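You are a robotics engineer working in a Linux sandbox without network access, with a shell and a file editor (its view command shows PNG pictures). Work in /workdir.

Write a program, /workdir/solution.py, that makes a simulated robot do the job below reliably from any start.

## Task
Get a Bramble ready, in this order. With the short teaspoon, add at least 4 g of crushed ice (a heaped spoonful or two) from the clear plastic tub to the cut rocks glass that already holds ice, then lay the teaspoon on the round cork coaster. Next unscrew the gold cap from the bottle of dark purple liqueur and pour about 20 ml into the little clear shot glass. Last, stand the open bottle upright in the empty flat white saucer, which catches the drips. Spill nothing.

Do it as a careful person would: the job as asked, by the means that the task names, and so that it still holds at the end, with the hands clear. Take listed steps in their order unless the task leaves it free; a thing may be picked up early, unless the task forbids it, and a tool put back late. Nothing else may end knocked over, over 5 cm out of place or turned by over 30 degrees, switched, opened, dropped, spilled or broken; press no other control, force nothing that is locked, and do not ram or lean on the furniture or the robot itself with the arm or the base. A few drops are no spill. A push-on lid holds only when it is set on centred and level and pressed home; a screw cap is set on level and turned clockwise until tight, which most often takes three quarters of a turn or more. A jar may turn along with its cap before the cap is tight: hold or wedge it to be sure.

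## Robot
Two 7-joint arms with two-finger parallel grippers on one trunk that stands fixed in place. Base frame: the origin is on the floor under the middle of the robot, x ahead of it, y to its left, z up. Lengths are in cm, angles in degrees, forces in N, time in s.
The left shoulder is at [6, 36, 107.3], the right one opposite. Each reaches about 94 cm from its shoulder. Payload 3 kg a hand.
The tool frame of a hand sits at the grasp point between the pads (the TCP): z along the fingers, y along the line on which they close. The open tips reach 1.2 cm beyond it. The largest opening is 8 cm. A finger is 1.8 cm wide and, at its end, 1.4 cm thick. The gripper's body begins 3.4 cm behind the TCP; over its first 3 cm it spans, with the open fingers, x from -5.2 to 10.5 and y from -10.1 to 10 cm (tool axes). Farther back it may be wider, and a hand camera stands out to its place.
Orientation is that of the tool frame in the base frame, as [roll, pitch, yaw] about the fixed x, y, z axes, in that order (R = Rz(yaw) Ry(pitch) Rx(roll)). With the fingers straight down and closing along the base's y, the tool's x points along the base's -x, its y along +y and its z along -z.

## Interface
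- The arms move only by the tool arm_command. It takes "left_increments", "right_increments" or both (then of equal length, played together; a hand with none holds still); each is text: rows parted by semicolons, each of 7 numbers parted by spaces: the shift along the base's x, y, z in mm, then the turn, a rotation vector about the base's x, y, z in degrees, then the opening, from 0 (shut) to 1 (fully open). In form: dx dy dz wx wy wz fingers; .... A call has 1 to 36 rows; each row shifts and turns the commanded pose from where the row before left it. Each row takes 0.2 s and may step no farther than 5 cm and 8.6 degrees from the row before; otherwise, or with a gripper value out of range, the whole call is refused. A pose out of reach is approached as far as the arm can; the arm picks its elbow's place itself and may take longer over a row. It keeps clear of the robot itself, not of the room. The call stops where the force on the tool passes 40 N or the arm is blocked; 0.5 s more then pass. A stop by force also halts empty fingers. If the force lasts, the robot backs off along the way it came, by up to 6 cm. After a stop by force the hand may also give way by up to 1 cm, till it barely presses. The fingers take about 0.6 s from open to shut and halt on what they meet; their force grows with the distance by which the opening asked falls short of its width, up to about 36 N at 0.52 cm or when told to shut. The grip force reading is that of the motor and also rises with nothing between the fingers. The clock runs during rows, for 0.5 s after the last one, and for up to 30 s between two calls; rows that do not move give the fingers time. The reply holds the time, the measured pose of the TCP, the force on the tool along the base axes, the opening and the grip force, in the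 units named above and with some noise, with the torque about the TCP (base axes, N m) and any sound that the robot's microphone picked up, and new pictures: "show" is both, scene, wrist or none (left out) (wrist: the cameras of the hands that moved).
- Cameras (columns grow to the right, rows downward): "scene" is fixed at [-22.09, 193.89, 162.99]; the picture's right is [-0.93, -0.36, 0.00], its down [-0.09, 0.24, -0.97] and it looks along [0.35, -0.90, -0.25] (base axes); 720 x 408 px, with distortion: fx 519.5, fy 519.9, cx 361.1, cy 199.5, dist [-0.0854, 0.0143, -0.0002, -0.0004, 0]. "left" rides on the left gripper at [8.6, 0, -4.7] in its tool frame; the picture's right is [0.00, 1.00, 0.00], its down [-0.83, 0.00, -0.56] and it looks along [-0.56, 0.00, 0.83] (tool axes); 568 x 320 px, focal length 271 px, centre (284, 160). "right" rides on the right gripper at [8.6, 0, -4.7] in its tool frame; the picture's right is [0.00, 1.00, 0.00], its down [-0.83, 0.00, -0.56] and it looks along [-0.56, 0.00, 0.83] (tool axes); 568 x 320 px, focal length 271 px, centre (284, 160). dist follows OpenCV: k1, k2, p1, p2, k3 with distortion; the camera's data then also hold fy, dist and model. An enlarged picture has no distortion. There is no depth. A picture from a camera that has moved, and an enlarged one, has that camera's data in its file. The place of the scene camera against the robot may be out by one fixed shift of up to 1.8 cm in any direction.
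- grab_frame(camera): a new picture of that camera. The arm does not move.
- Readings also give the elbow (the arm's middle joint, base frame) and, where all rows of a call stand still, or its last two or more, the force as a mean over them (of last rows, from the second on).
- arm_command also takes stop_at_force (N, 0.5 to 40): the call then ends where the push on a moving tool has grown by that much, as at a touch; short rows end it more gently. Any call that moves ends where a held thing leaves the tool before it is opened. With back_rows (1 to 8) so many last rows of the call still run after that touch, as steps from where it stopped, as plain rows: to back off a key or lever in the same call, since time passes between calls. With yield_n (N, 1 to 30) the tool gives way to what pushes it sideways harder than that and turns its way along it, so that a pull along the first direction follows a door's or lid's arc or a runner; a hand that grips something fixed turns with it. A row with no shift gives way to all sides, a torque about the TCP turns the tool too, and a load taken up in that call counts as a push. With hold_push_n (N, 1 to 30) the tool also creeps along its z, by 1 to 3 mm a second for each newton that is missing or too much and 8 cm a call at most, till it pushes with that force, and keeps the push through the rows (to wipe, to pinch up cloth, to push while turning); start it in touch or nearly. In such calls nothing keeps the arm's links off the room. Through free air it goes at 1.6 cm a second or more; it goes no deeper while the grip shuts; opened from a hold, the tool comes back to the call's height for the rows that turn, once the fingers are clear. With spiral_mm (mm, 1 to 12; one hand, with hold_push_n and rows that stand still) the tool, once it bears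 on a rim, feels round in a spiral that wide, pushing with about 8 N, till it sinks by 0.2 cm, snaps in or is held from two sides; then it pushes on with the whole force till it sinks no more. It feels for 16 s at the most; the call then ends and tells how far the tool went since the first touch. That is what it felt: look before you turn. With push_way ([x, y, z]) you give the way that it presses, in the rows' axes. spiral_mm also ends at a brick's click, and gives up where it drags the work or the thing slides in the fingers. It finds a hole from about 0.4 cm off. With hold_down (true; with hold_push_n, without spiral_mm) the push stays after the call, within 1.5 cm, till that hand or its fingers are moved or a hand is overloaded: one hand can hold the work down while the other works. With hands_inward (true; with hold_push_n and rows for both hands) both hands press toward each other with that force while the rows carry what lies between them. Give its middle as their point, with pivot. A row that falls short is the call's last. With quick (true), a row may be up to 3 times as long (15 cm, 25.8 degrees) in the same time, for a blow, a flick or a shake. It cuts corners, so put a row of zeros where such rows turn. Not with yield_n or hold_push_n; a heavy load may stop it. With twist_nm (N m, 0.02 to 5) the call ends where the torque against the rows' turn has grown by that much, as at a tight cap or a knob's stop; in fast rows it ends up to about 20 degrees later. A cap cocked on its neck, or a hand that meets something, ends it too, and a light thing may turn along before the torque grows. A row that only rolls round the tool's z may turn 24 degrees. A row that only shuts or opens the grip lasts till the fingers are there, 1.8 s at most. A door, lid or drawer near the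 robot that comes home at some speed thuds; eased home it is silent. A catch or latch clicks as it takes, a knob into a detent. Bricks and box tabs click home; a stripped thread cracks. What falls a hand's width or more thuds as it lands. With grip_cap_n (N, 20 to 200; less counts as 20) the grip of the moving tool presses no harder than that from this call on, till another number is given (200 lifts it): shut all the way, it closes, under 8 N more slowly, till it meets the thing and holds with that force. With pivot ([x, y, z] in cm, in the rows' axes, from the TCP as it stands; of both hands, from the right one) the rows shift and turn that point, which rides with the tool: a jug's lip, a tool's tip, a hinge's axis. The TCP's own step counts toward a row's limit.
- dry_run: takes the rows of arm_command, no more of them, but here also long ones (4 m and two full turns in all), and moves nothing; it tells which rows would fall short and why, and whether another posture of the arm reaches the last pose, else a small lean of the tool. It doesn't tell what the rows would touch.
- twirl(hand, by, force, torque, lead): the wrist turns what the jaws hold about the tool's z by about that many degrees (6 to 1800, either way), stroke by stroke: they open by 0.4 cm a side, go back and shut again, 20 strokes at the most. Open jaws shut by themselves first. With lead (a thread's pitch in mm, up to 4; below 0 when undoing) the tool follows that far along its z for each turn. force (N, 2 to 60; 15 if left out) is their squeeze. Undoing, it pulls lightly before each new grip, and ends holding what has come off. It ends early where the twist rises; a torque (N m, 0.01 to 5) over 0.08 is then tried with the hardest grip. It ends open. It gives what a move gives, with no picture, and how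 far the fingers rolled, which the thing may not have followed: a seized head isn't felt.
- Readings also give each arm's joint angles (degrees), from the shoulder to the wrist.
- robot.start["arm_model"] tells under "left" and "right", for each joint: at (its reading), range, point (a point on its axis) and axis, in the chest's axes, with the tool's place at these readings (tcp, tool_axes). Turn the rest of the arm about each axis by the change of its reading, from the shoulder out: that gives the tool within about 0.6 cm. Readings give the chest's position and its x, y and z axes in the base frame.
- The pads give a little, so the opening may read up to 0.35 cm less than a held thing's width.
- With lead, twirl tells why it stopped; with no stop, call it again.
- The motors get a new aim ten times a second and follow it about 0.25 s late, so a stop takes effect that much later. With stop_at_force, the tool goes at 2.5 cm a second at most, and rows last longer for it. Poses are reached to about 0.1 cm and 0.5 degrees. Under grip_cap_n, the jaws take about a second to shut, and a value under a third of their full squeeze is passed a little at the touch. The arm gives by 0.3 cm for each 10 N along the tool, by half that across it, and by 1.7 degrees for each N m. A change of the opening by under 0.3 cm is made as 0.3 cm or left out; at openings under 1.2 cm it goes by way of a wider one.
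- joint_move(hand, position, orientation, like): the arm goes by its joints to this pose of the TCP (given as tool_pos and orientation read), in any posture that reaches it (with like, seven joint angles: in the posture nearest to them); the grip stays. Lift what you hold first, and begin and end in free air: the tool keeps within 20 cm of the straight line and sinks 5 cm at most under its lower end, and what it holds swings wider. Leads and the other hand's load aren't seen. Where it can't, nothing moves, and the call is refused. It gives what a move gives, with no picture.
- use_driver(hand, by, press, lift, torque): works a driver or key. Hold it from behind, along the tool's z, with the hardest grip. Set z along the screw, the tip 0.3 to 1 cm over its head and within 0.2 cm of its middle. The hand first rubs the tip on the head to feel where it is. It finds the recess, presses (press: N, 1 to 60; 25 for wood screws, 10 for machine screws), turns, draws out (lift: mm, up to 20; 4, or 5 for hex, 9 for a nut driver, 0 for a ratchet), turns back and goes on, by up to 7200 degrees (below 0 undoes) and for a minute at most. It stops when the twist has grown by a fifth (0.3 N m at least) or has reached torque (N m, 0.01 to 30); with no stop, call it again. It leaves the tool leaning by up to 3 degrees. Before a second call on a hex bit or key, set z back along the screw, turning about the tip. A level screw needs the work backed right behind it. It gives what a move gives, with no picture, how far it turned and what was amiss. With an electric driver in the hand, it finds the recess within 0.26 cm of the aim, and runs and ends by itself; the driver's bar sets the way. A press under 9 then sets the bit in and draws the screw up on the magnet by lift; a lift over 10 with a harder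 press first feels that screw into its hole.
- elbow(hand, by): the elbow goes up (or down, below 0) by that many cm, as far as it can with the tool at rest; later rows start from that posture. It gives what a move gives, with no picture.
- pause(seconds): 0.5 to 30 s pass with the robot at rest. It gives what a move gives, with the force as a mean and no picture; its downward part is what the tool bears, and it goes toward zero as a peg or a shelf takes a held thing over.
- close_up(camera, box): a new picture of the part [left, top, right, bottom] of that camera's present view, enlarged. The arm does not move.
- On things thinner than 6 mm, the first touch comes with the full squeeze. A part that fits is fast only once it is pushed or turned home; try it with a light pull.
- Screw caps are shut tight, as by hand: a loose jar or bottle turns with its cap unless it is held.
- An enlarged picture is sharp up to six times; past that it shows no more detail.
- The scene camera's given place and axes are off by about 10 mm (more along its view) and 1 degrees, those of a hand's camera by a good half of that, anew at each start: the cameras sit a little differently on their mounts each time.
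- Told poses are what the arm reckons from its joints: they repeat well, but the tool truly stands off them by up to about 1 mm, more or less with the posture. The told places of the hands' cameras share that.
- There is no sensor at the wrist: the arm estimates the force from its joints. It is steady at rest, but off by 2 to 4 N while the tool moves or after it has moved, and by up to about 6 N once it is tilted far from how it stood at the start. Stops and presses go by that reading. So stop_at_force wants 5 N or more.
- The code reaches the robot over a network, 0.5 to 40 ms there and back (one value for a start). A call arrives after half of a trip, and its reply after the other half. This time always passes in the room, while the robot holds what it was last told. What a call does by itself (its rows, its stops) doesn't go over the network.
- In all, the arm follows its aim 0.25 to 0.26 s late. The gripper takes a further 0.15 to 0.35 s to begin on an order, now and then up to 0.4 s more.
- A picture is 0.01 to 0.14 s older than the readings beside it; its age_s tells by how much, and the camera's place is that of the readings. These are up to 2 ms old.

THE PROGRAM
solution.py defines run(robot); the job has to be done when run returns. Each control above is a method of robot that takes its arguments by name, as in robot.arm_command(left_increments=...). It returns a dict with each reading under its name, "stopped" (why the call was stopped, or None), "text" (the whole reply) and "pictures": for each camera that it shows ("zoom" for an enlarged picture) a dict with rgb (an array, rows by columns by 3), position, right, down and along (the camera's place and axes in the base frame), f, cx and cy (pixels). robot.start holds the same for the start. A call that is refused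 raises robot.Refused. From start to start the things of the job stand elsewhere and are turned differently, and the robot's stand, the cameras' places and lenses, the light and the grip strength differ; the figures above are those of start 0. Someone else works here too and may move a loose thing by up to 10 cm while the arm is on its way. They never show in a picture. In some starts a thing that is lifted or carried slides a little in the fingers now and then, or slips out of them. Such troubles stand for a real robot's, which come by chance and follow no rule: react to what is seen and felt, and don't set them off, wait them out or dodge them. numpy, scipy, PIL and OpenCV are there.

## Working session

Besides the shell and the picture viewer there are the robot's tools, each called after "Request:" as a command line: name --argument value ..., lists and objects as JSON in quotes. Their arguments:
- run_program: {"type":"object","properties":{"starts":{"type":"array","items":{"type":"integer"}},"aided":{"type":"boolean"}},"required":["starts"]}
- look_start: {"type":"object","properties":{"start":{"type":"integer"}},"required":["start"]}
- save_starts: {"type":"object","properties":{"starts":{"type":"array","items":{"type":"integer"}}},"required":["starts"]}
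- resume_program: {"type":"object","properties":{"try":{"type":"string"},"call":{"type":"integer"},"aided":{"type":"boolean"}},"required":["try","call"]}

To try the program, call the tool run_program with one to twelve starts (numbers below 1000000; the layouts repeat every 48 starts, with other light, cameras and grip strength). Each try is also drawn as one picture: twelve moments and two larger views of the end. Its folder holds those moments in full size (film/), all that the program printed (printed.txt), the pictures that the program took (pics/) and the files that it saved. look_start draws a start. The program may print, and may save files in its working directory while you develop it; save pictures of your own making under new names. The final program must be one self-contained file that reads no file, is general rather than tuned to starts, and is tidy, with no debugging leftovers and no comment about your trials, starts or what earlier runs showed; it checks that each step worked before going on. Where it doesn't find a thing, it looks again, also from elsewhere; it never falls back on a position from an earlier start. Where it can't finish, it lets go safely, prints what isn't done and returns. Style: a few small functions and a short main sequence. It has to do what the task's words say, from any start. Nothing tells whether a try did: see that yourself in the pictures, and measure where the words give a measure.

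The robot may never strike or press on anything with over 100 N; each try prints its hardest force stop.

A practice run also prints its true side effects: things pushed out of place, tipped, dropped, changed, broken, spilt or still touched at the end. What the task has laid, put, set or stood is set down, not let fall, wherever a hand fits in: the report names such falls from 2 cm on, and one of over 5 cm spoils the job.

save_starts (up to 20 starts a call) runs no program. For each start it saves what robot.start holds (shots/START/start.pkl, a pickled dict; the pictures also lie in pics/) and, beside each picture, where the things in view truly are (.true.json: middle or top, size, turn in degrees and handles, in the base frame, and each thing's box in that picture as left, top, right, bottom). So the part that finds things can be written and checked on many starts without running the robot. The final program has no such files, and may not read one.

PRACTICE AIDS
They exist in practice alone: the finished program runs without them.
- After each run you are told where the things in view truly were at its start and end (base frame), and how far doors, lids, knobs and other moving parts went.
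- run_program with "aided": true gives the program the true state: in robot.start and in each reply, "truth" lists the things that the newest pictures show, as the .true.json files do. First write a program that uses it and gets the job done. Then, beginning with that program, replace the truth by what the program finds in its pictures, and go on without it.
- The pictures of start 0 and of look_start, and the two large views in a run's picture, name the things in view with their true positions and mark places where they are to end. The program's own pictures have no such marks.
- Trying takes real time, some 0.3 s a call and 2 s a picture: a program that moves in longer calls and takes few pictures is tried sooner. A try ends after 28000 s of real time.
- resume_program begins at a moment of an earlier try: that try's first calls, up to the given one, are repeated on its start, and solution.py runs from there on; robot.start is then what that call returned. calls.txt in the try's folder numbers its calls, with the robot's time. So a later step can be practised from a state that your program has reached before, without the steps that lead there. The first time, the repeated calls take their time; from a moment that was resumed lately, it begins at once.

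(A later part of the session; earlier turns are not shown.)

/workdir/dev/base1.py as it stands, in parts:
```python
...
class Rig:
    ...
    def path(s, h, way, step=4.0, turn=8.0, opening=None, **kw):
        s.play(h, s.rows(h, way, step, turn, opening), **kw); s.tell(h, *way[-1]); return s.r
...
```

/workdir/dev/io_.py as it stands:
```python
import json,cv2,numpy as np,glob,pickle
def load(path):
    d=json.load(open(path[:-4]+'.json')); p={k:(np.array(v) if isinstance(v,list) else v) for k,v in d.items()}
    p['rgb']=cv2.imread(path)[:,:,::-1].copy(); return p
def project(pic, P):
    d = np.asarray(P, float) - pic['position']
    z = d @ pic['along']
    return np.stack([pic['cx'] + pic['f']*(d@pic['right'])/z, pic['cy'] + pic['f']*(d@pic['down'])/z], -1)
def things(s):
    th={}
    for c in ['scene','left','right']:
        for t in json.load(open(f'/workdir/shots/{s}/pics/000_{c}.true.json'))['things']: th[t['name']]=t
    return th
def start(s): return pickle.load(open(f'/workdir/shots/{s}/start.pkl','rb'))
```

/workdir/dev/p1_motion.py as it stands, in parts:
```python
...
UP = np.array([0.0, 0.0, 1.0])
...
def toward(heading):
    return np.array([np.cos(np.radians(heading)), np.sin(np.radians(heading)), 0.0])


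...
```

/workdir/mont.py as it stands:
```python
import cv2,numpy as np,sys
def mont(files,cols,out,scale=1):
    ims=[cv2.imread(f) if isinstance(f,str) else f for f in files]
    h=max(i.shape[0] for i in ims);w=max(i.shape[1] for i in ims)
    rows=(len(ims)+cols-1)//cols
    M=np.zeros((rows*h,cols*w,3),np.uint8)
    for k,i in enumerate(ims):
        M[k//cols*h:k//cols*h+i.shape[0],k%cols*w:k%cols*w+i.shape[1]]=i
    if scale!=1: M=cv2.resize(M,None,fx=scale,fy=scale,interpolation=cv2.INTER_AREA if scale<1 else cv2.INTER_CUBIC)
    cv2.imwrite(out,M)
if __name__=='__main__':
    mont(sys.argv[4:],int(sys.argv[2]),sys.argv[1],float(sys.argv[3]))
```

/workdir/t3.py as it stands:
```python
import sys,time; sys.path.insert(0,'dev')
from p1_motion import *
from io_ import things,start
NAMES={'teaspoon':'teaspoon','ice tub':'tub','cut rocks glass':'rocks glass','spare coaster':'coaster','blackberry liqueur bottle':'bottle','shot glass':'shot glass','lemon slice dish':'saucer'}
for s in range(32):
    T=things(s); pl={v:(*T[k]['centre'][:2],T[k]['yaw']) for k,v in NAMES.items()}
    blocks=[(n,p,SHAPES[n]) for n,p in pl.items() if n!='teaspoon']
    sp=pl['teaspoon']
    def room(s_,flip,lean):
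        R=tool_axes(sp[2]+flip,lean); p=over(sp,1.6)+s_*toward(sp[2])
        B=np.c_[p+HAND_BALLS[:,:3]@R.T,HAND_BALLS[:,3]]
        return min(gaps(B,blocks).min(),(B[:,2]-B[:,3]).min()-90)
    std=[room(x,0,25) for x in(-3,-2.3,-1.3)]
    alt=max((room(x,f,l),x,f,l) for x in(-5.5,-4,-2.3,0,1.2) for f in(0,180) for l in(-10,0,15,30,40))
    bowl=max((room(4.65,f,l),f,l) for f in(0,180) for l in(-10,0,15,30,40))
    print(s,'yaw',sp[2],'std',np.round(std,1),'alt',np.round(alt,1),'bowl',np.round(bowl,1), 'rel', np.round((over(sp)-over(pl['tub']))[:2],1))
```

```bash
cd /workdir; python3 lay2.py; python3 t3.py; cat runs/0*/printed.txt | tail -60; ls runs
```

```text
0 yaw 16.0 std [3.6 3.6 3.2] alt [  4.8  -4.  180.    0. ] bowl [ 1.  0. 40.] rel [-15.6  -5.7]
1 yaw 144.0 std [-1.5 -1.1 -1.4] alt [  4.4   1.2 180.   15. ] bowl [  4.8 180.    0. ] rel [-16.8  -6.5]
2 yaw -90.0 std [0.7 0.7 0.7] alt [  0.7   0.  180.   15. ] bowl [ 0.7  0.  15. ] rel [-17.1  -8. ]
3 yaw -89.0 std [-1.1 -1.2 -1.2] alt [ -0.9   1.2 180.   40. ] bowl [  0.6 180.   30. ] rel [-15.2  -5.6]
4 yaw -95.0 std [-1.2 -1.1 -1. ] alt [  0.2   1.2 180.   40. ] bowl [  0.6 180.    0. ] rel [-13.5  -7.1]
5 yaw 149.0 std [-1.5 -1.1 -1.3] alt [  4.4   1.2 180.   15. ] bowl [  4.8 180.    0. ] rel [-18.1   1.9]
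6 yaw 117.0 std [-0.7 -0.6 -0.5] alt [  2.6   1.2 180.   30. ] bowl [  3.6 180.   15. ] rel [-17.3  -6.3]
7 yaw -140.0 std [-1.3 -1.  -0.9] alt [4.7 1.2 0.  0. ] bowl [  4.8 180.    0. ] rel [-16.8  -8.6]
8 yaw -168.0 std [-1.5 -1.4 -1.4] alt [  2.8  -2.3 180.   30. ] bowl [ 2.7  0.  15. ] rel [-18.1   7.6]
9 yaw 148.0 std [-1.5 -1.3 -1.5] alt [  3.2   1.2   0.  -10. ] bowl [4.8 0.  0. ] rel [-15.4   4.8]
10 yaw -121.0 std [-1.1 -1.5 -1.2] alt [  3.1   1.2 180.   15. ] bowl [  4.8 180.    0. ] rel [-17.7  -3.6]
11 yaw 109.0 std [2.7 2.6 2.7] alt [  3.2   1.2 180.   15. ] bowl [  4.3 180.   15. ] rel [-19.   -9.2]
12 yaw 123.0 std [-1.  -1.4 -1.4] alt [  1.9   1.2 180.   30. ] bowl [  3.7 180.   15. ] rel [-15.6   2. ]
13 yaw -86.0 std [3.  3.1 3.5] alt [ 4.6 -5.5  0.   0. ] bowl [ 3.  0. 30.] rel [-20.7  -6. ]
14 yaw -149.0 std [-1.4 -1.2 -0.7] alt [  0.2  -4.    0.  -10. ] bowl [  0.8 180.   40. ] rel [-17.8 -12.1]
15 yaw -49.0 std [3.6 3.6 3.6] alt [ 4.8 -5.5  0.   0. ] bowl [  1.9 180.    0. ] rel [-17.4 -12.5]
16 yaw -180.0 std [-1.4 -1.  -1. ] alt [4.3 1.2 0.  0. ] bowl [4.8 0.  0. ] rel [-15.  -2.]
17 yaw 146.0 std [-1.2 -1.3 -1.4] alt [  3.3   1.2 180.   15. ] bowl [  4.4 180.   15. ] rel [-15.7  -6.7]
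18 yaw -92.0 std [2.7 2.8 2.8] alt [  2.9  -2.3 180.    0. ] bowl [ 1.6  0.  40. ] rel [-19.5  -9. ]
19 yaw 92.0 std [3.6 3.6 3.6] alt [  4.6   1.2 180.    0. ] bowl [  4.7 180.    0. ] rel [-21.  -1.]
20 yaw 60.0 std [3.6 3.6 3.6] alt [ 4.8 -2.3  0.   0. ] bowl [ 1.5  0.  40. ] rel [-17.3  -8. ]
21 yaw -75.0 std [2.1 1.9 1.6] alt [ 2.9 -5.5  0.  30. ] bowl [ 0.3  0.  40. ] rel [-17.4  -4.1]
22 yaw -104.0 std [-0.4 -0.3 -0. ] alt [  1.9   0.  180.   15. ] bowl [1.7 0.  0. ] rel [-18.2  -3.5]
23 yaw -85.0 std [3.6 3.6 3.6] alt [ 4.2 -5.5  0.  15. ] bowl [  3.5 180.   15. ] rel [-20.2  -2.5]
24 yaw -116.0 std [-1.3 -1.3 -0.9] alt [  3.2   1.2   0.  -10. ] bowl [ 2.4  0.  30. ] rel [-18.4  -8.6]
25 yaw 41.0 std [3.6 3.6 3.6] alt [  4.8  -5.5 180.    0. ] bowl [ 1.7  0.  40. ] rel [-15.6  -5.9]
26 yaw 122.0 std [-1.3 -1.4 -1.3] alt [  1.2   1.2 180.   40. ] bowl [  2.5 180.   30. ] rel [-14.9  -5.1]
27 yaw 54.0 std [3.6 3.6 3.6] alt [ 4.8 -4.   0.   0. ] bowl [ 0.7  0.  40. ] rel [-16.7  -6.2]
28 yaw -174.0 std [-0.2  0.5  1.3] alt [4.8 1.2 0.  0. ] bowl [  4.8 180.    0. ] rel [-17.6  -5.1]
29 yaw -75.0 std [3.6 3.6 3.6] alt [ 4.8 -4.   0.   0. ] bowl [ 3.2  0.  15. ] rel [-20.7   4.2]
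30 yaw 23.0 std [3.6 3.6 3.4] alt [ 4.4 -5.5  0.  15. ] bowl [ 1.9  0.  40. ] rel [-16.8  -4.4]
31 yaw 67.0 std [2.5 2.5 2.6] alt [  2.7  -5.5 180.    0. ] bowl [ 1.8  0.  40. ] rel [-18.8  -3.5]
go left [ 76.2   9.1 102.9] err 0.08 0.1 [18.8, 56.8, -11.0, 37.7, 31.5, 97.8, 63.0] t 57.2 F [-1.1, 2.1, 0.6] T [-0.24, 0.09, 0.19] w 0.6 
go left [ 72.2   4.3 109.6] err 0.16 0.3 [69.8, 40.7, -46.7, 80.9, -29.4, 63.8, 95.5] t 61.1 F [-0.2, 2.7, 0.2] T [-0.09, 0.08, -0.21] w 0.6 
go left [ 73.7   9.2 108.8] err 0.12 0.5 [42.0, 38.1, -29.9, 65.3, 13.3, 80.6, 85.0] t 64.7 F [1.2, 1.0, -0.8] T [-0.06, 0.1, 0.14] w 0.6 
go left [ 60.   41.  112.4] err 0.10 0.1 [27.2, 0.0, -40.5, 111.6, 25.0, 75.8, 68.9] t 67.1 F [-1.0, 1.4, 1.8] T [0.01, -0.03, 0.16] w 0.6 
go left [ 55.3  37.4 100.2] err 0.09 0.3 [33.2, -7.4, -40.4, 138.6, 28.1, 44.8, 83.3] t 68.4 F [-0.6, 1.4, 3.1] T [0.04, 0.03, 0.28] w 0.6 
go left [55.3 37.4 93.2] err 0.09 0.3 [34.0, 3.5, -40.5, 139.3, 43.9, 40.5, 69.1] t 69.3 F [-0.8, 0.8, 0.8] T [0.0, -0.02, 0.17] w 0.6 
STOP stopped in row 9 (left hand): the force on the tool changed by as much as was asked; the commanded pose now lies on the row's line, as far along as the tool got
go left [55.3 37.4 91.6] err 0.50 0.3 [33.6, 5.3, -39.8, 139.4, 46.8, 39.9, 66.6] t 71.6 F [-0.7, 0.7, 1.3] T [0.0, -0.01, 0.24] w 0.6 
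grip 2.8 0.0
go left [ 55.4  37.3 110.1] err 0.12 0.0 [28.5, -16.3, -35.1, 132.0, 17.7, 56.4, 94.8] t 74.4 F [-1.1, 0.3, -0.7] T [-0.13, -0.19, 0.08] w 2.8 
[{'name': 'teaspoon', 'centre': [56.1, 35.2, 91.1], 'size': [14.0, 2.9, 1.4], 'yaw': -70.0, 'tilt': 5, 'foot_top_z': [90.1, 92.2], 'handles': [[55.5, 37.1, 91.1]]}]
go left [ 60.2  14.  113. ] err 0.08 0.2 [46.6, 11.5, -28.3, 94.8, 8.2, 84.0, 16.9] t 77.7 F [-1.0, 1.5, -0.2] T [-0.19, 0.0, 0.03] w 2.8 
go right [ 69.8 -22.6 120.3] err 0.04 0.1 [-16.3, 2.9, 16.1, 117.2, 101.7, 62.0, 57.8] t 3.0 F [1.1, 1.0, -0.2] T [-0.25, -0.02, -0.05] w 8.0 
go right [ 69.8 -22.6  98.3] err 0.07 0.2 [-15.6, 24.0, 14.8, 120.1, 108.0, 66.0, 31.9] t 4.8 F [1.2, 0.5, -1.4] T [0.09, 0.05, -0.05] w 8.0 
go right [ 73.3 -16.6  98.3] err 0.07 0.2 [-10.4, 29.4, 17.3, 111.7, 111.5, 59.3, 32.5] t 6.3 F [2.7, -1.9, -0.1] T [-0.17, -0.05, 0.16] w 8.0 
grip 5.78 36.5
go right [ 73.3 -16.6 110.3] err 0.11 0.3 [-10.8, 16.9, 18.2, 112.3, 108.0, 56.2, 45.7] t 10.0 F [1.2, 0.7, -7.7] T [0.08, -0.08, -0.1] w 5.78 
go right [ 52.  -5. 108.] err 0.14 0.1 [-1.5, -9.2, 27.2, 145.6, 135.8, 54.7, 31.7] t 13.2 F [1.9, 0.3, -6.2] T [-0.13, -0.09, 0.02] w 5.78 
     {'name': 'blackberry liqueur bottle', 'centre': [52.2, -4.8, 110.9], 'size': [6.0, 6.0, 22.3], 'yaw': -77.0, 'tilt': 0, 'foot_top_z': [99.8, 122.1]}
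     {'name': 'lid', 'centre': [52.3, -4.8, 121.4], 'size': [3.1, 3.1, 2.0], 'yaw': -77.0, 'tilt': 0, 'foot_top_z': [120.4, 122.4]}
go left [ 52.2   1.3 134.4] err 0.16 0.0 [24.2, 11.4, 15.6, 63.0, -3.2, 106.0, 38.7] t 15.2 F [0.4, 0.8, -0.3] T [0.03, 0.13, 0.03] w 8.0 
go left [ 52.2  -4.7 128.4] err 0.10 0.1 [27.7, 15.0, 17.3, 68.0, -4.5, 97.8, 43.9] t 16.5 F [-0.1, 2.0, 1.8] T [-0.18, 0.16, 0.04] w 8.0 
go left [ 52.2  -4.7 121.9] err 0.06 0.1 [26.5, 11.1, 17.0, 82.9, -3.3, 86.5, 43.4] t 18.8 F [-1.4, 0.9, 0.1] T [-0.06, -0.02, 0.1] w 5.2 
     {'name': 'blackberry liqueur bottle', 'centre': [52.2, -4.7, 111.0], 'size': [6.0, 6.0, 22.3], 'yaw': -77.0, 'tilt': 0, 'foot_top_z': [99.8, 122.1]}
     {'name': 'lid', 'centre': [52.2, -4.7, 121.5], 'size': [3.1, 3.1, 2.0], 'yaw': -77.0, 'tilt': 0, 'foot_top_z': [120.4, 122.5]}
 {'stopped': 'it has come off its thread and is still held', 'time': 51.7, 'fingers rolled': -410.0, 'strokes': 3}
go left [ 52.2  -4.7 122.4] err 0.37 50.3 [29.6, 11.5, 13.6, 81.0, -3.0, 88.0, 93.4] t 51.7 F [-0.8, 0.7, -0.8] T [-0.1, -0.11, 0.02] w 2.98 
     {'name': 'blackberry liqueur bottle', 'centre': [52.2, -4.7, 111.0], 'size': [6.0, 6.0, 22.3], 'yaw': -76.0, 'tilt': 0, 'foot_top_z': [99.9, 122.2]}
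     {'name': 'lid', 'centre': [52.3, -4.7, 122.3], 'size': [3.1, 3.1, 2.0], 'yaw': -28.0, 'tilt': 0, 'foot_top_z': [121.3, 123.4]}
go left [ 52.3  -4.7 128.8] err 0.10 0.0 [30.6, 15.2, 13.9, 66.6, -3.9, 98.7, 93.7] t 53.5 F [-2.0, 0.7, -1.0] T [0.01, -0.09, -0.13] w 2.98 
     {'name': 'blackberry liqueur bottle', 'centre': [52.2, -4.7, 111.0], 'size': [6.0, 6.0, 22.3], 'yaw': -76.0, 'tilt': 0, 'foot_top_z': [99.9, 122.2]}
     {'name': 'lid', 'centre': [52.3, -4.7, 128.4], 'size': [3.1, 3.1, 2.0], 'yaw': -28.0, 'tilt': 0, 'foot_top_z': [127.4, 129.4]}
go left [ 53.   8. 125.] err 0.04 0.4 [20.4, -2.1, 10.2, 94.6, 0.3, 87.4, 30.9] t 55.4 F [-1.1, -0.2, 1.8] T [-0.03, -0.23, 0.15] w 2.98 
STOP stopped in row 8 (left hand): the force on the tool passed its limit at 40 N (the readings are from after the stop); the commanded pose is now the measured one
go left [53.  8. 93.] err 9.50 0.4 [20.1, 2.8, 10.7, 122.3, -0.2, 55.1, 31.3] t 57.5 F [-0.4, 0.5, 1.2] T [-0.05, 0.05, 0.06] w 2.98 
STOP stopped in row 12 (left hand): the force on the tool changed by as much as was asked; the commanded pose now lies on the row's line, as far along as the tool got
go left [53.  8. 91.] err 8.65 0.2 [20.1, 5.0, 10.6, 124.1, -0.6, 51.2, 31.5] t 60.4 F [0.6, 2.5, -0.6] T [-0.15, -0.08, 0.05] w 2.98 
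grip 4.78 0.1
go left [ 53.  10. 112.] err 0.06 0.1 [18.8, -3.7, 9.8, 115.5, 1.2, 68.2, 28.7] t 62.6 F [0.5, 0.7, 0.0] T [-0.16, 0.0, 0.06] w 4.78 
go right [ 61.2 -13.8 108.2] err 0.05 0.2 [-8.7, 1.0, 19.1, 135.5, 118.9, 60.3, 36.8] t 64.5 F [1.4, 1.4, -6.8] T [-0.14, -0.15, -0.06] w 5.77 
go right [ 63.5 -26.7 101.8] err 0.09 0.2 [-5.8, 1.9, 20.5, 134.6, 72.9, 8.0, 33.4] t 68.5 F [1.9, 0.2, -4.4] T [-0.05, 0.27, -0.04] w 5.77 
go left [ 47.3  -4.6 102.9] err 0.05 0.3 [18.6, -0.3, 21.6, 137.4, -50.0, 8.2, 57.7] t 70.5 F [-0.7, 2.1, 0.8] T [-0.09, 0.07, 0.01] w 4.78 
go right [ 63.6 -27.1  98.1] err 0.11 0.4 [-5.2, 8.3, 22.3, 131.9, 83.8, 0.0, 18.8] t 71.8 F [2.2, -0.8, -5.3] T [-0.07, 0.06, 0.05] w 5.77 
th 76 t 71.8 dark 0.00 [2.2, -0.8, -5.3] []
th 77.5 t 72.5 dark 0.00 [2.7, -0.7, -4.8] []
th 79.0 t 73.3 dark 0.00 [1.1, 0.7, -5.1] []
th 80.5 t 74.0 dark 0.00 [0.9, 0.4, -4.6] []
th 82.0 t 74.8 dark 0.00 [1.4, 1.6, -6.6] []
th 83.5 t 75.6 dark 0.00 [1.1, -1.0, -4.7] []
th 85.0 t 76.4 dark 0.00 [1.0, 0.1, -5.2] []
th 86.5 t 77.1 dark 0.00 [2.3, -0.1, -3.4] []
th 88.0 t 77.8 dark 0.00 [1.0, 1.2, -4.1] []
th 89.5 t 78.6 dark 0.00 [1.3, -1.3, -6.0] []
th 91.0 t 79.7 dark 2.30 [-0.1, 1.1, -6.2] []
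th 91.0 t 80.5 dark 2.90 [0.2, 0.7, -4.8] []
go right [ 63.6 -27.3  97.7] err 0.07 0.2 [4.0, 9.0, 13.9, 131.0, 87.8, -2.4, 13.8] t 81.8 F [0.9, -0.7, -5.1] T [-0.07, -0.11, -0.01] w 5.77 
dark 3.3000000000000003
go right [ 61.2 -13.8 104.2] err 0.03 0.2 [0.0, 5.8, 9.8, 135.8, 120.3, 62.8, 31.9] t 85.7 F [2.9, -0.8, -2.6] T [-0.14, -0.16, 0.22] w 5.77 
dark 0.35000000000000003
{'teaspoon': {'name': 'teaspoon', 'centre': [56.4, 19.3, 90.7], 'size': [14.0, 2.9, 1.4], 'yaw': 16.0, 'tilt': 0, 'foot_top_z': [90.0, 91.4], 'handles': [[54.5, 18.8, 90.7]]}, 'ice tub': {'name': 'ice tub', 'centre': [72.0, 25.0, 94.3], 'size': [17.8, 12.6, 8.6], 'yaw': 90.0, 'tilt': 0, 'foot_top_z': [90.0, 98.6]}, 'cut rocks glass': {'name': 'cut rocks glass', 'centre': [71.7, 3.7, 94.8], 'size': [8.2, 8.2, 9.6], 'yaw': -85.0, 'tilt': 0, 'foot_top_z': [90.0, 99.6]}, 'spare coaster': {'name': 'spare coaster', 'centre': [56.6, 33.9, 90.3], 'size': [10.0, 10.0, 0.6], 'yaw': 150.0, 'tilt': 0, 'foot_top_z': [90.0, 90.6]}, 'blackberry liqueur bottle': {'name': 'blackberry liqueur bottle', 'centre': [61.2, -13.9, 106.9], 'size': [6.0, 6.0, 22.3], 'yaw': -75.0, 'tilt': 4, 'foot_top_z': [95.5, 118.3]}, 'shot glass': {'name': 'shot glass', 'centre': [60.5, -8.6, 93.0], 'size': [5.0, 4.9, 6.0], 'yaw': 30.0, 'tilt': 0, 'foot_top_z': [90.0, 96.0]}, 'lemon slice dish': {'name': 'lemon slice dish', 'centre': [56.8, -30.1, 90.9], 'size': [13.6, 13.3, 1.8], 'yaw': -125.0, 'tilt': 0, 'foot_top_z': [90.0, 91.8]}, 'lid': {'name': 'lid', 'centre': [53.1, 8.1, 91.0], 'size': [3.1, 3.1, 2.0], 'yaw': -77.0, 'tilt': 0, 'foot_top_z': [90.0, 92.0]}, 'spirit measure': {'name': 'spirit measure', 'centre': [84.5, -17.5, 95.4], 'size': [4.4, 4.2, 8.8], 'yaw': 90.0, 'tilt': 0, 'foot_top_z': [91.0, 99.8]}, 'bar spoon': {'name': 'bar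 spoon', 'centre': [81.6, -34.5, 91.4], 'size': [29.0, 2.4, 0.7], 'yaw': 91.0, 'tilt': 0, 'foot_top_z': [91.0, 91.7], 'handles': [[81.7, -38.8, 91.3]]}, 'steel shaker': {'name': 'steel shaker', 'centre': [89.5, -27.5, 99.8], 'size': [9.2, 9.2, 17.6], 'yaw': 90.0, 'tilt': 0, 'foot_top_z': [91.0, 108.6]}, 'bar mat': {'name': 'bar mat', 'centre': [94.8, -27.3, 90.5], 'size': [45.0, 30.0, 1.0], 'yaw': 90.0, 'tilt': 0, 'foot_top_z': [90.0, 91.0]}, 'small shaker tin': {'name': 'small shaker tin', 'centre': [102.5, -21.5, 97.4], 'size': [8.4, 8.4, 12.8], 'yaw': 90.0, 'tilt': 0, 'foot_top_z': [91.0, 103.8]}}
003_start0
004_start0
005_start0
006_start0
007_start0
008_start0
009_start0
010_start0
011_start0
```

View /workdir/v/m1.png

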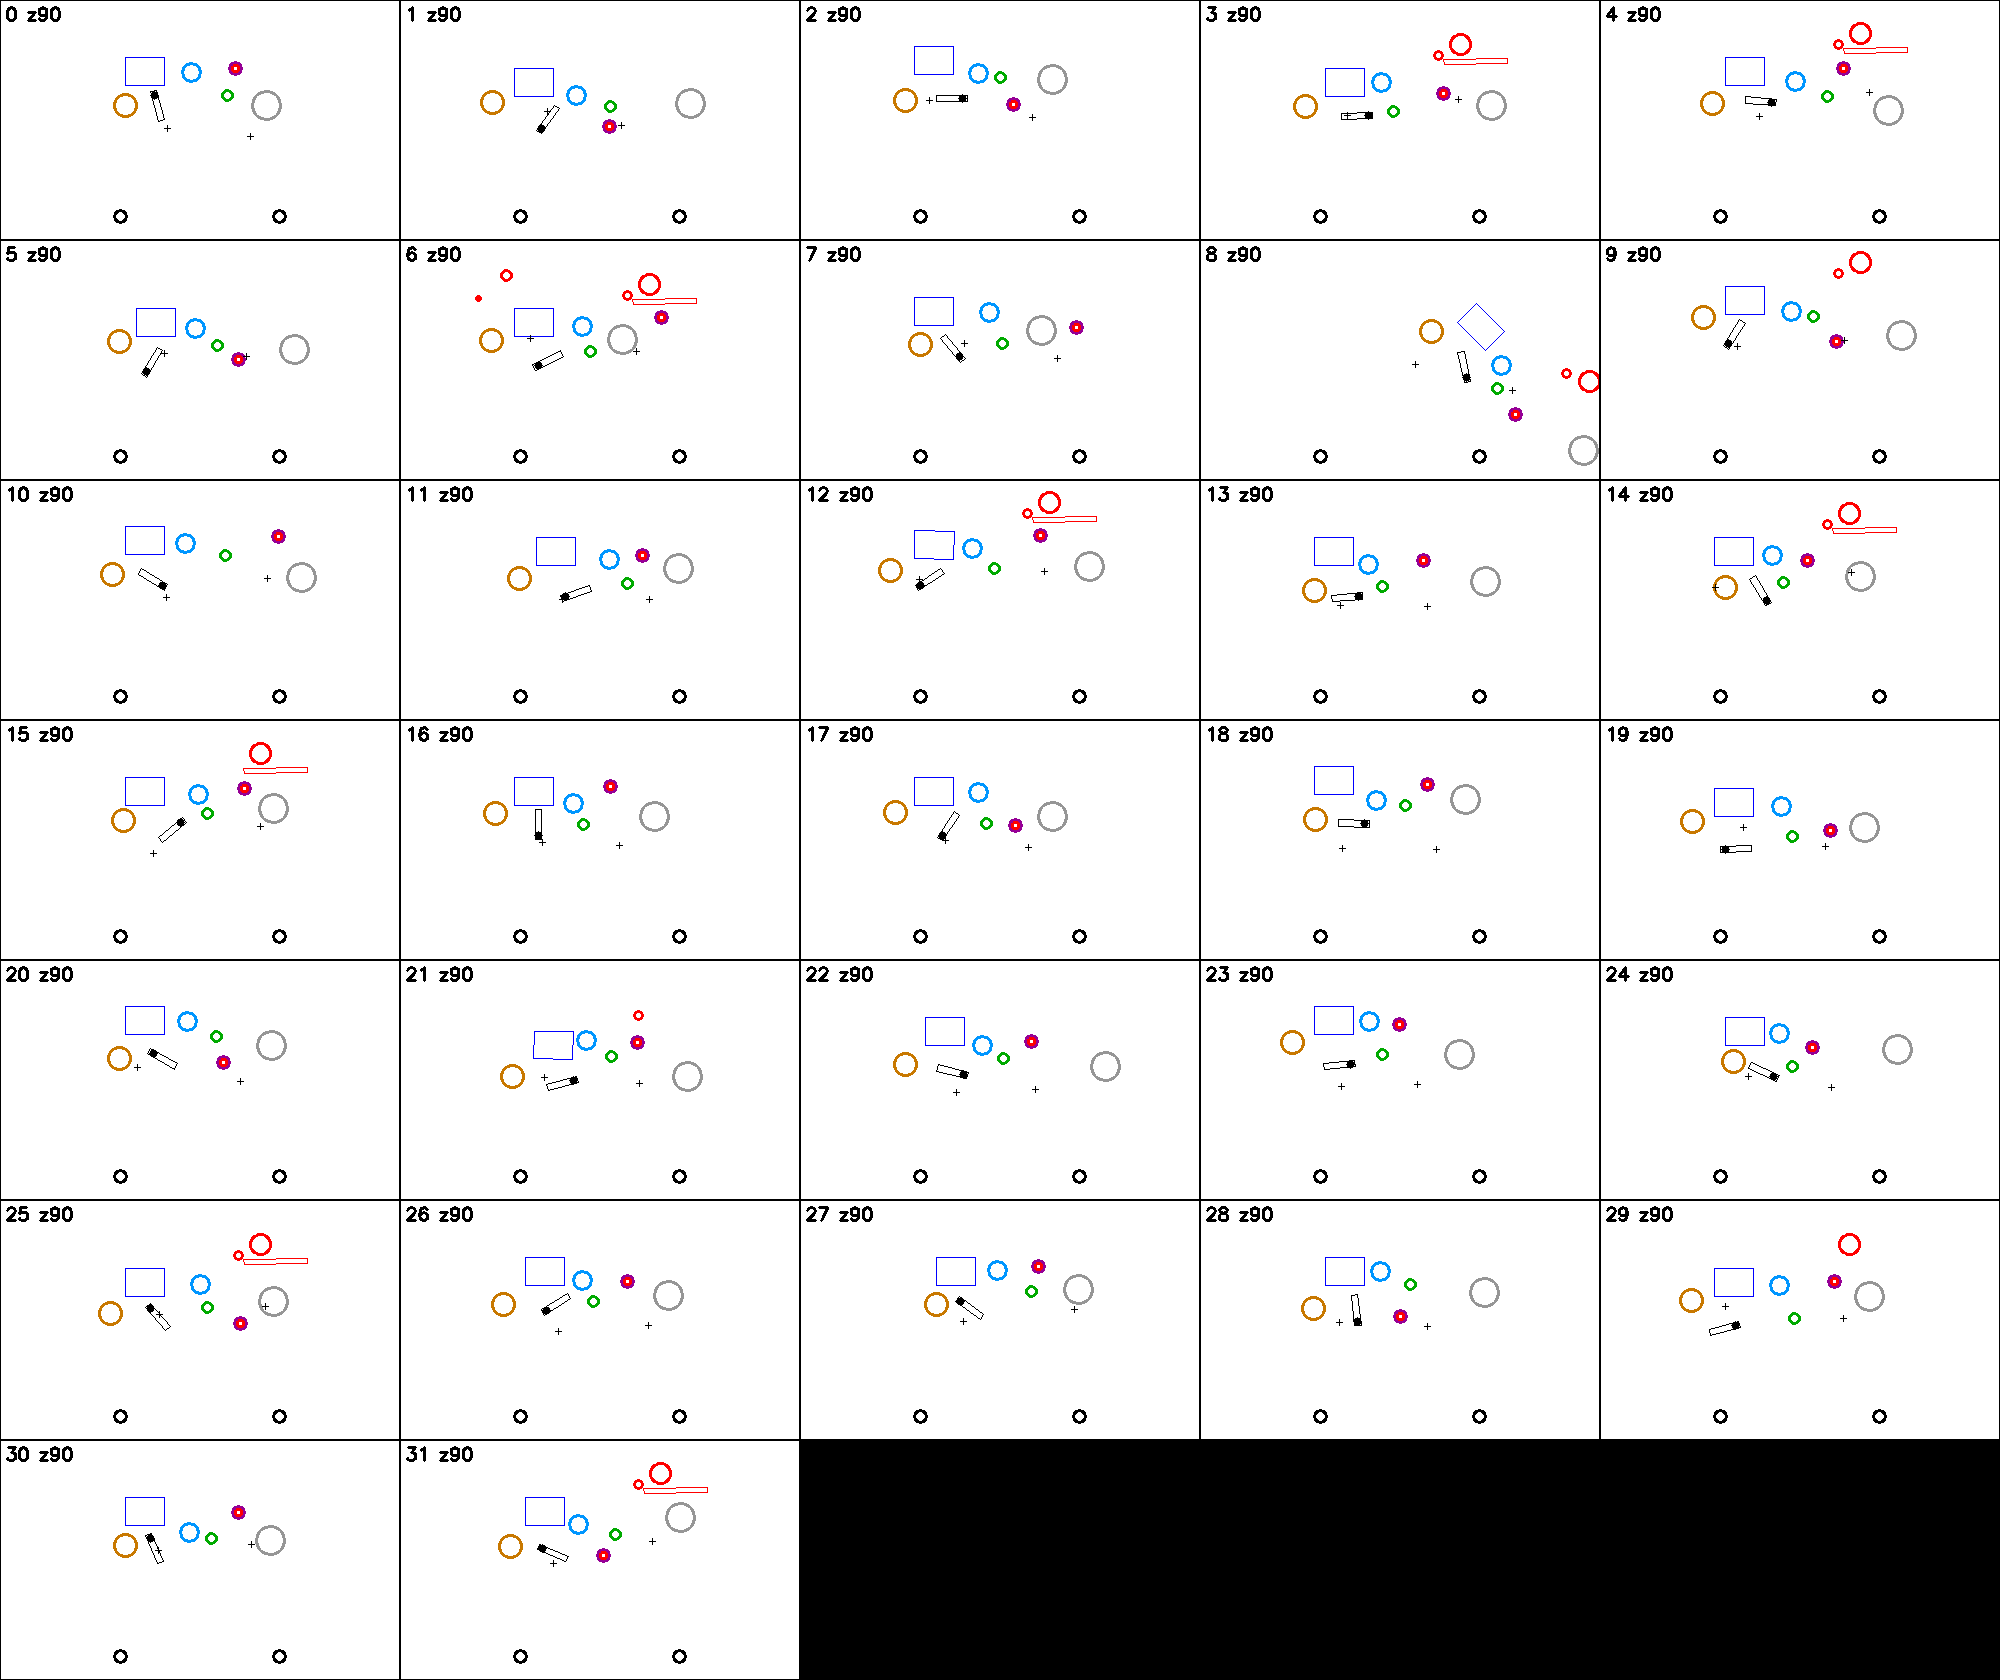

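```bash
cd /workdir; cat > t4.py <<'E'
import sys; sys.path.insert(0,'dev')
from p1_motion import *
from io_ import things,start
for s in range(32):
    T=things(s); t=T['ice tub']; f=toward(((t['yaw']-90)+90)%180-90); r=np.cross(f,UP)
    o=np.array(t['centre'])
    print(s,t['yaw'],np.round(o[:2]),' '.join('%s(%.0f,%.0f)'%(n[:6],(np.array(v['centre'])-o)@r,(np.array(v['centre'])-o)@f) for n,v in T.items() if n not in('ice tub','lid')))
E
python3 t4.py; python3 mont.py v/m1.png 4 0.8 $(for s in 1 2 3 4 5 6 7 8 9 10 11 12 13 14 15 16; do echo shots/$s/pics/000_right.png; done)
```

```text
0 90.0 [72. 25.] teaspo(6,-16) cut ro(21,-0) spare (-9,-15) blackb(41,1) shot g(38,-11) lemon (55,-15)
1 90.0 [67. 30.] teaspo(6,-17) cut ro(19,-6) spare (-19,-9) blackb(34,-20) shot g(35,-11) lemon (71,-10)
2 90.0 [77. 30.] teaspo(8,-17) cut ro(20,-6) spare (-13,-18) blackb(36,-20) shot g(30,-8) lemon (54,-9)
3 90.0 [67. 25.] teaspo(6,-15) cut ro(17,0) spare (-18,-11) blackb(45,-5) shot g(22,-13) lemon (67,-10) steel (52,18) spirit(42,12) bar sp(60,10)
4 90.0 [72. 25.] teaspo(7,-14) cut ro(23,-5) spare (-15,-14) blackb(45,1) shot g(38,-12) lemon (65,-18) steel (52,18) bar sp(60,10) spirit(42,12)
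5 90.0 [67. 20.] teaspo(-2,-18) cut ro(18,-3) spare (-17,-8) blackb(38,-17) shot g(28,-10) lemon (63,-12)
6 90.0 [67. 30.] teaspo(6,-17) cut ro(22,-2) spare (-19,-8) blackb(58,2) shot g(26,-13) lemon (40,-8) stemme(-12,22) steel (52,18) spirit(42,12) blackb(-25,11) bar sp(60,10)
7 90.0 [72. 30.] teaspo(9,-17) cut ro(25,-1) spare (-6,-15) blackb(65,-7) shot g(31,-15) lemon (49,-8)
8 45.0 [ 65. -37.] teaspo(7,-18) cut ro(19,-6) spare (-15,-17) blackb(39,-17) shot g(25,-14) lemon (72,-7) spirit(42,13) steel (52,18)
9 90.0 [77. 25.] teaspo(-5,-15) cut ro(21,-5) spare (-19,-8) blackb(42,-19) shot g(31,-7) lemon (71,-16) spirit(42,12) steel (52,18)
10 90.0 [77. 25.] teaspo(4,-18) cut ro(18,-1) spare (-15,-15) blackb(61,2) shot g(36,-7) lemon (71,-17)
11 90.0 [72. 20.] teaspo(9,-19) cut ro(24,-4) spare (-17,-12) blackb(39,-2) shot g(32,-14) lemon (56,-8)
12 -91.0 [75. 30.] teaspo(-2,-16) cut ro(17,-1) spare (-20,-12) blackb(48,5) shot g(28,-10) lemon (71,-9) steel (52,20) spirit(42,15) bar sp(59,13)
13 90.0 [72. 30.] teaspo(6,-21) cut ro(16,-6) spare (-9,-18) blackb(41,-4) shot g(22,-16) lemon (69,-13)
14 90.0 [72. 30.] teaspo(12,-18) cut ro(17,-2) spare (-4,-16) blackb(33,-4) shot g(23,-14) lemon (58,-11) steel (52,18) bar sp(60,10) spirit(42,12)
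15 90.0 [72. 25.] teaspo(12,-17) cut ro(24,-1) spare (-10,-13) blackb(45,1) shot g(28,-10) lemon (58,-8) steel (52,18) bar sp(60,10)
16 90.0 [72. 30.] teaspo(2,-15) cut ro(18,-5) spare (-17,-10) blackb(35,2) shot g(22,-15) lemon (55,-11)
17 90.0 [72. 30.] teaspo(7,-16) cut ro(20,-0) spare (-17,-10) blackb(37,-15) shot g(24,-14) lemon (54,-11)
18 90.0 [77. 30.] teaspo(9,-20) cut ro(19,-9) spare (-8,-18) blackb(43,-2) shot g(32,-11) lemon (60,-9)
19 90.0 [67. 30.] teaspo(1,-21) cut ro(21,-2) spare (-19,-8) blackb(44,-13) shot g(27,-15) lemon (59,-11)
20 90.0 [77. 25.] teaspo(8,-17) cut ro(19,-1) spare (-12,-17) blackb(36,-19) shot g(33,-7) lemon (58,-11)
21 -91.0 [66. 21.] teaspo(4,-17) cut ro(15,2) spare (-19,-15) blackb(38,2) shot g(27,-5) lemon (61,-13) spirit(38,14)
22 90.0 [72. 25.] teaspo(4,-18) cut ro(17,-6) spare (-18,-15) blackb(39,-4) shot g(26,-12) lemon (73,-16)
23 90.0 [77. 30.] teaspo(2,-20) cut ro(16,-0) spare (-19,-10) blackb(30,-2) shot g(22,-16) lemon (57,-16)
24 90.0 [72. 25.] teaspo(9,-18) cut ro(16,-1) spare (-5,-13) blackb(30,-7) shot g(22,-16) lemon (69,-8)
25 90.0 [67. 25.] teaspo(6,-16) cut ro(25,-1) spare (-16,-14) blackb(43,-19) shot g(28,-12) lemon (59,-9) steel (52,18) bar sp(60,10) spirit(42,12)
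26 90.0 [72. 25.] teaspo(5,-15) cut ro(17,-4) spare (-19,-15) blackb(38,-4) shot g(22,-14) lemon (56,-11)
27 90.0 [72. 20.] teaspo(6,-17) cut ro(19,0) spare (-9,-15) blackb(38,2) shot g(34,-9) lemon (56,-8)
28 90.0 [72. 25.] teaspo(5,-18) cut ro(16,-0) spare (-14,-17) blackb(25,-20) shot g(30,-6) lemon (63,-10)
29 90.0 [67. 30.] teaspo(-4,-21) cut ro(21,-1) spare (-19,-8) blackb(46,1) shot g(27,-16) lemon (62,-6) steel (52,18)
30 90.0 [72. 25.] teaspo(4,-17) cut ro(20,-10) spare (-9,-16) blackb(42,-0) shot g(30,-12) lemon (57,-13)
31 90.0 [72. 25.] teaspo(4,-19) cut ro(15,-6) spare (-16,-16) blackb(26,-20) shot g(32,-10) lemon (61,-3) steel (52,18) spirit(42,12) bar sp(60,10)
```

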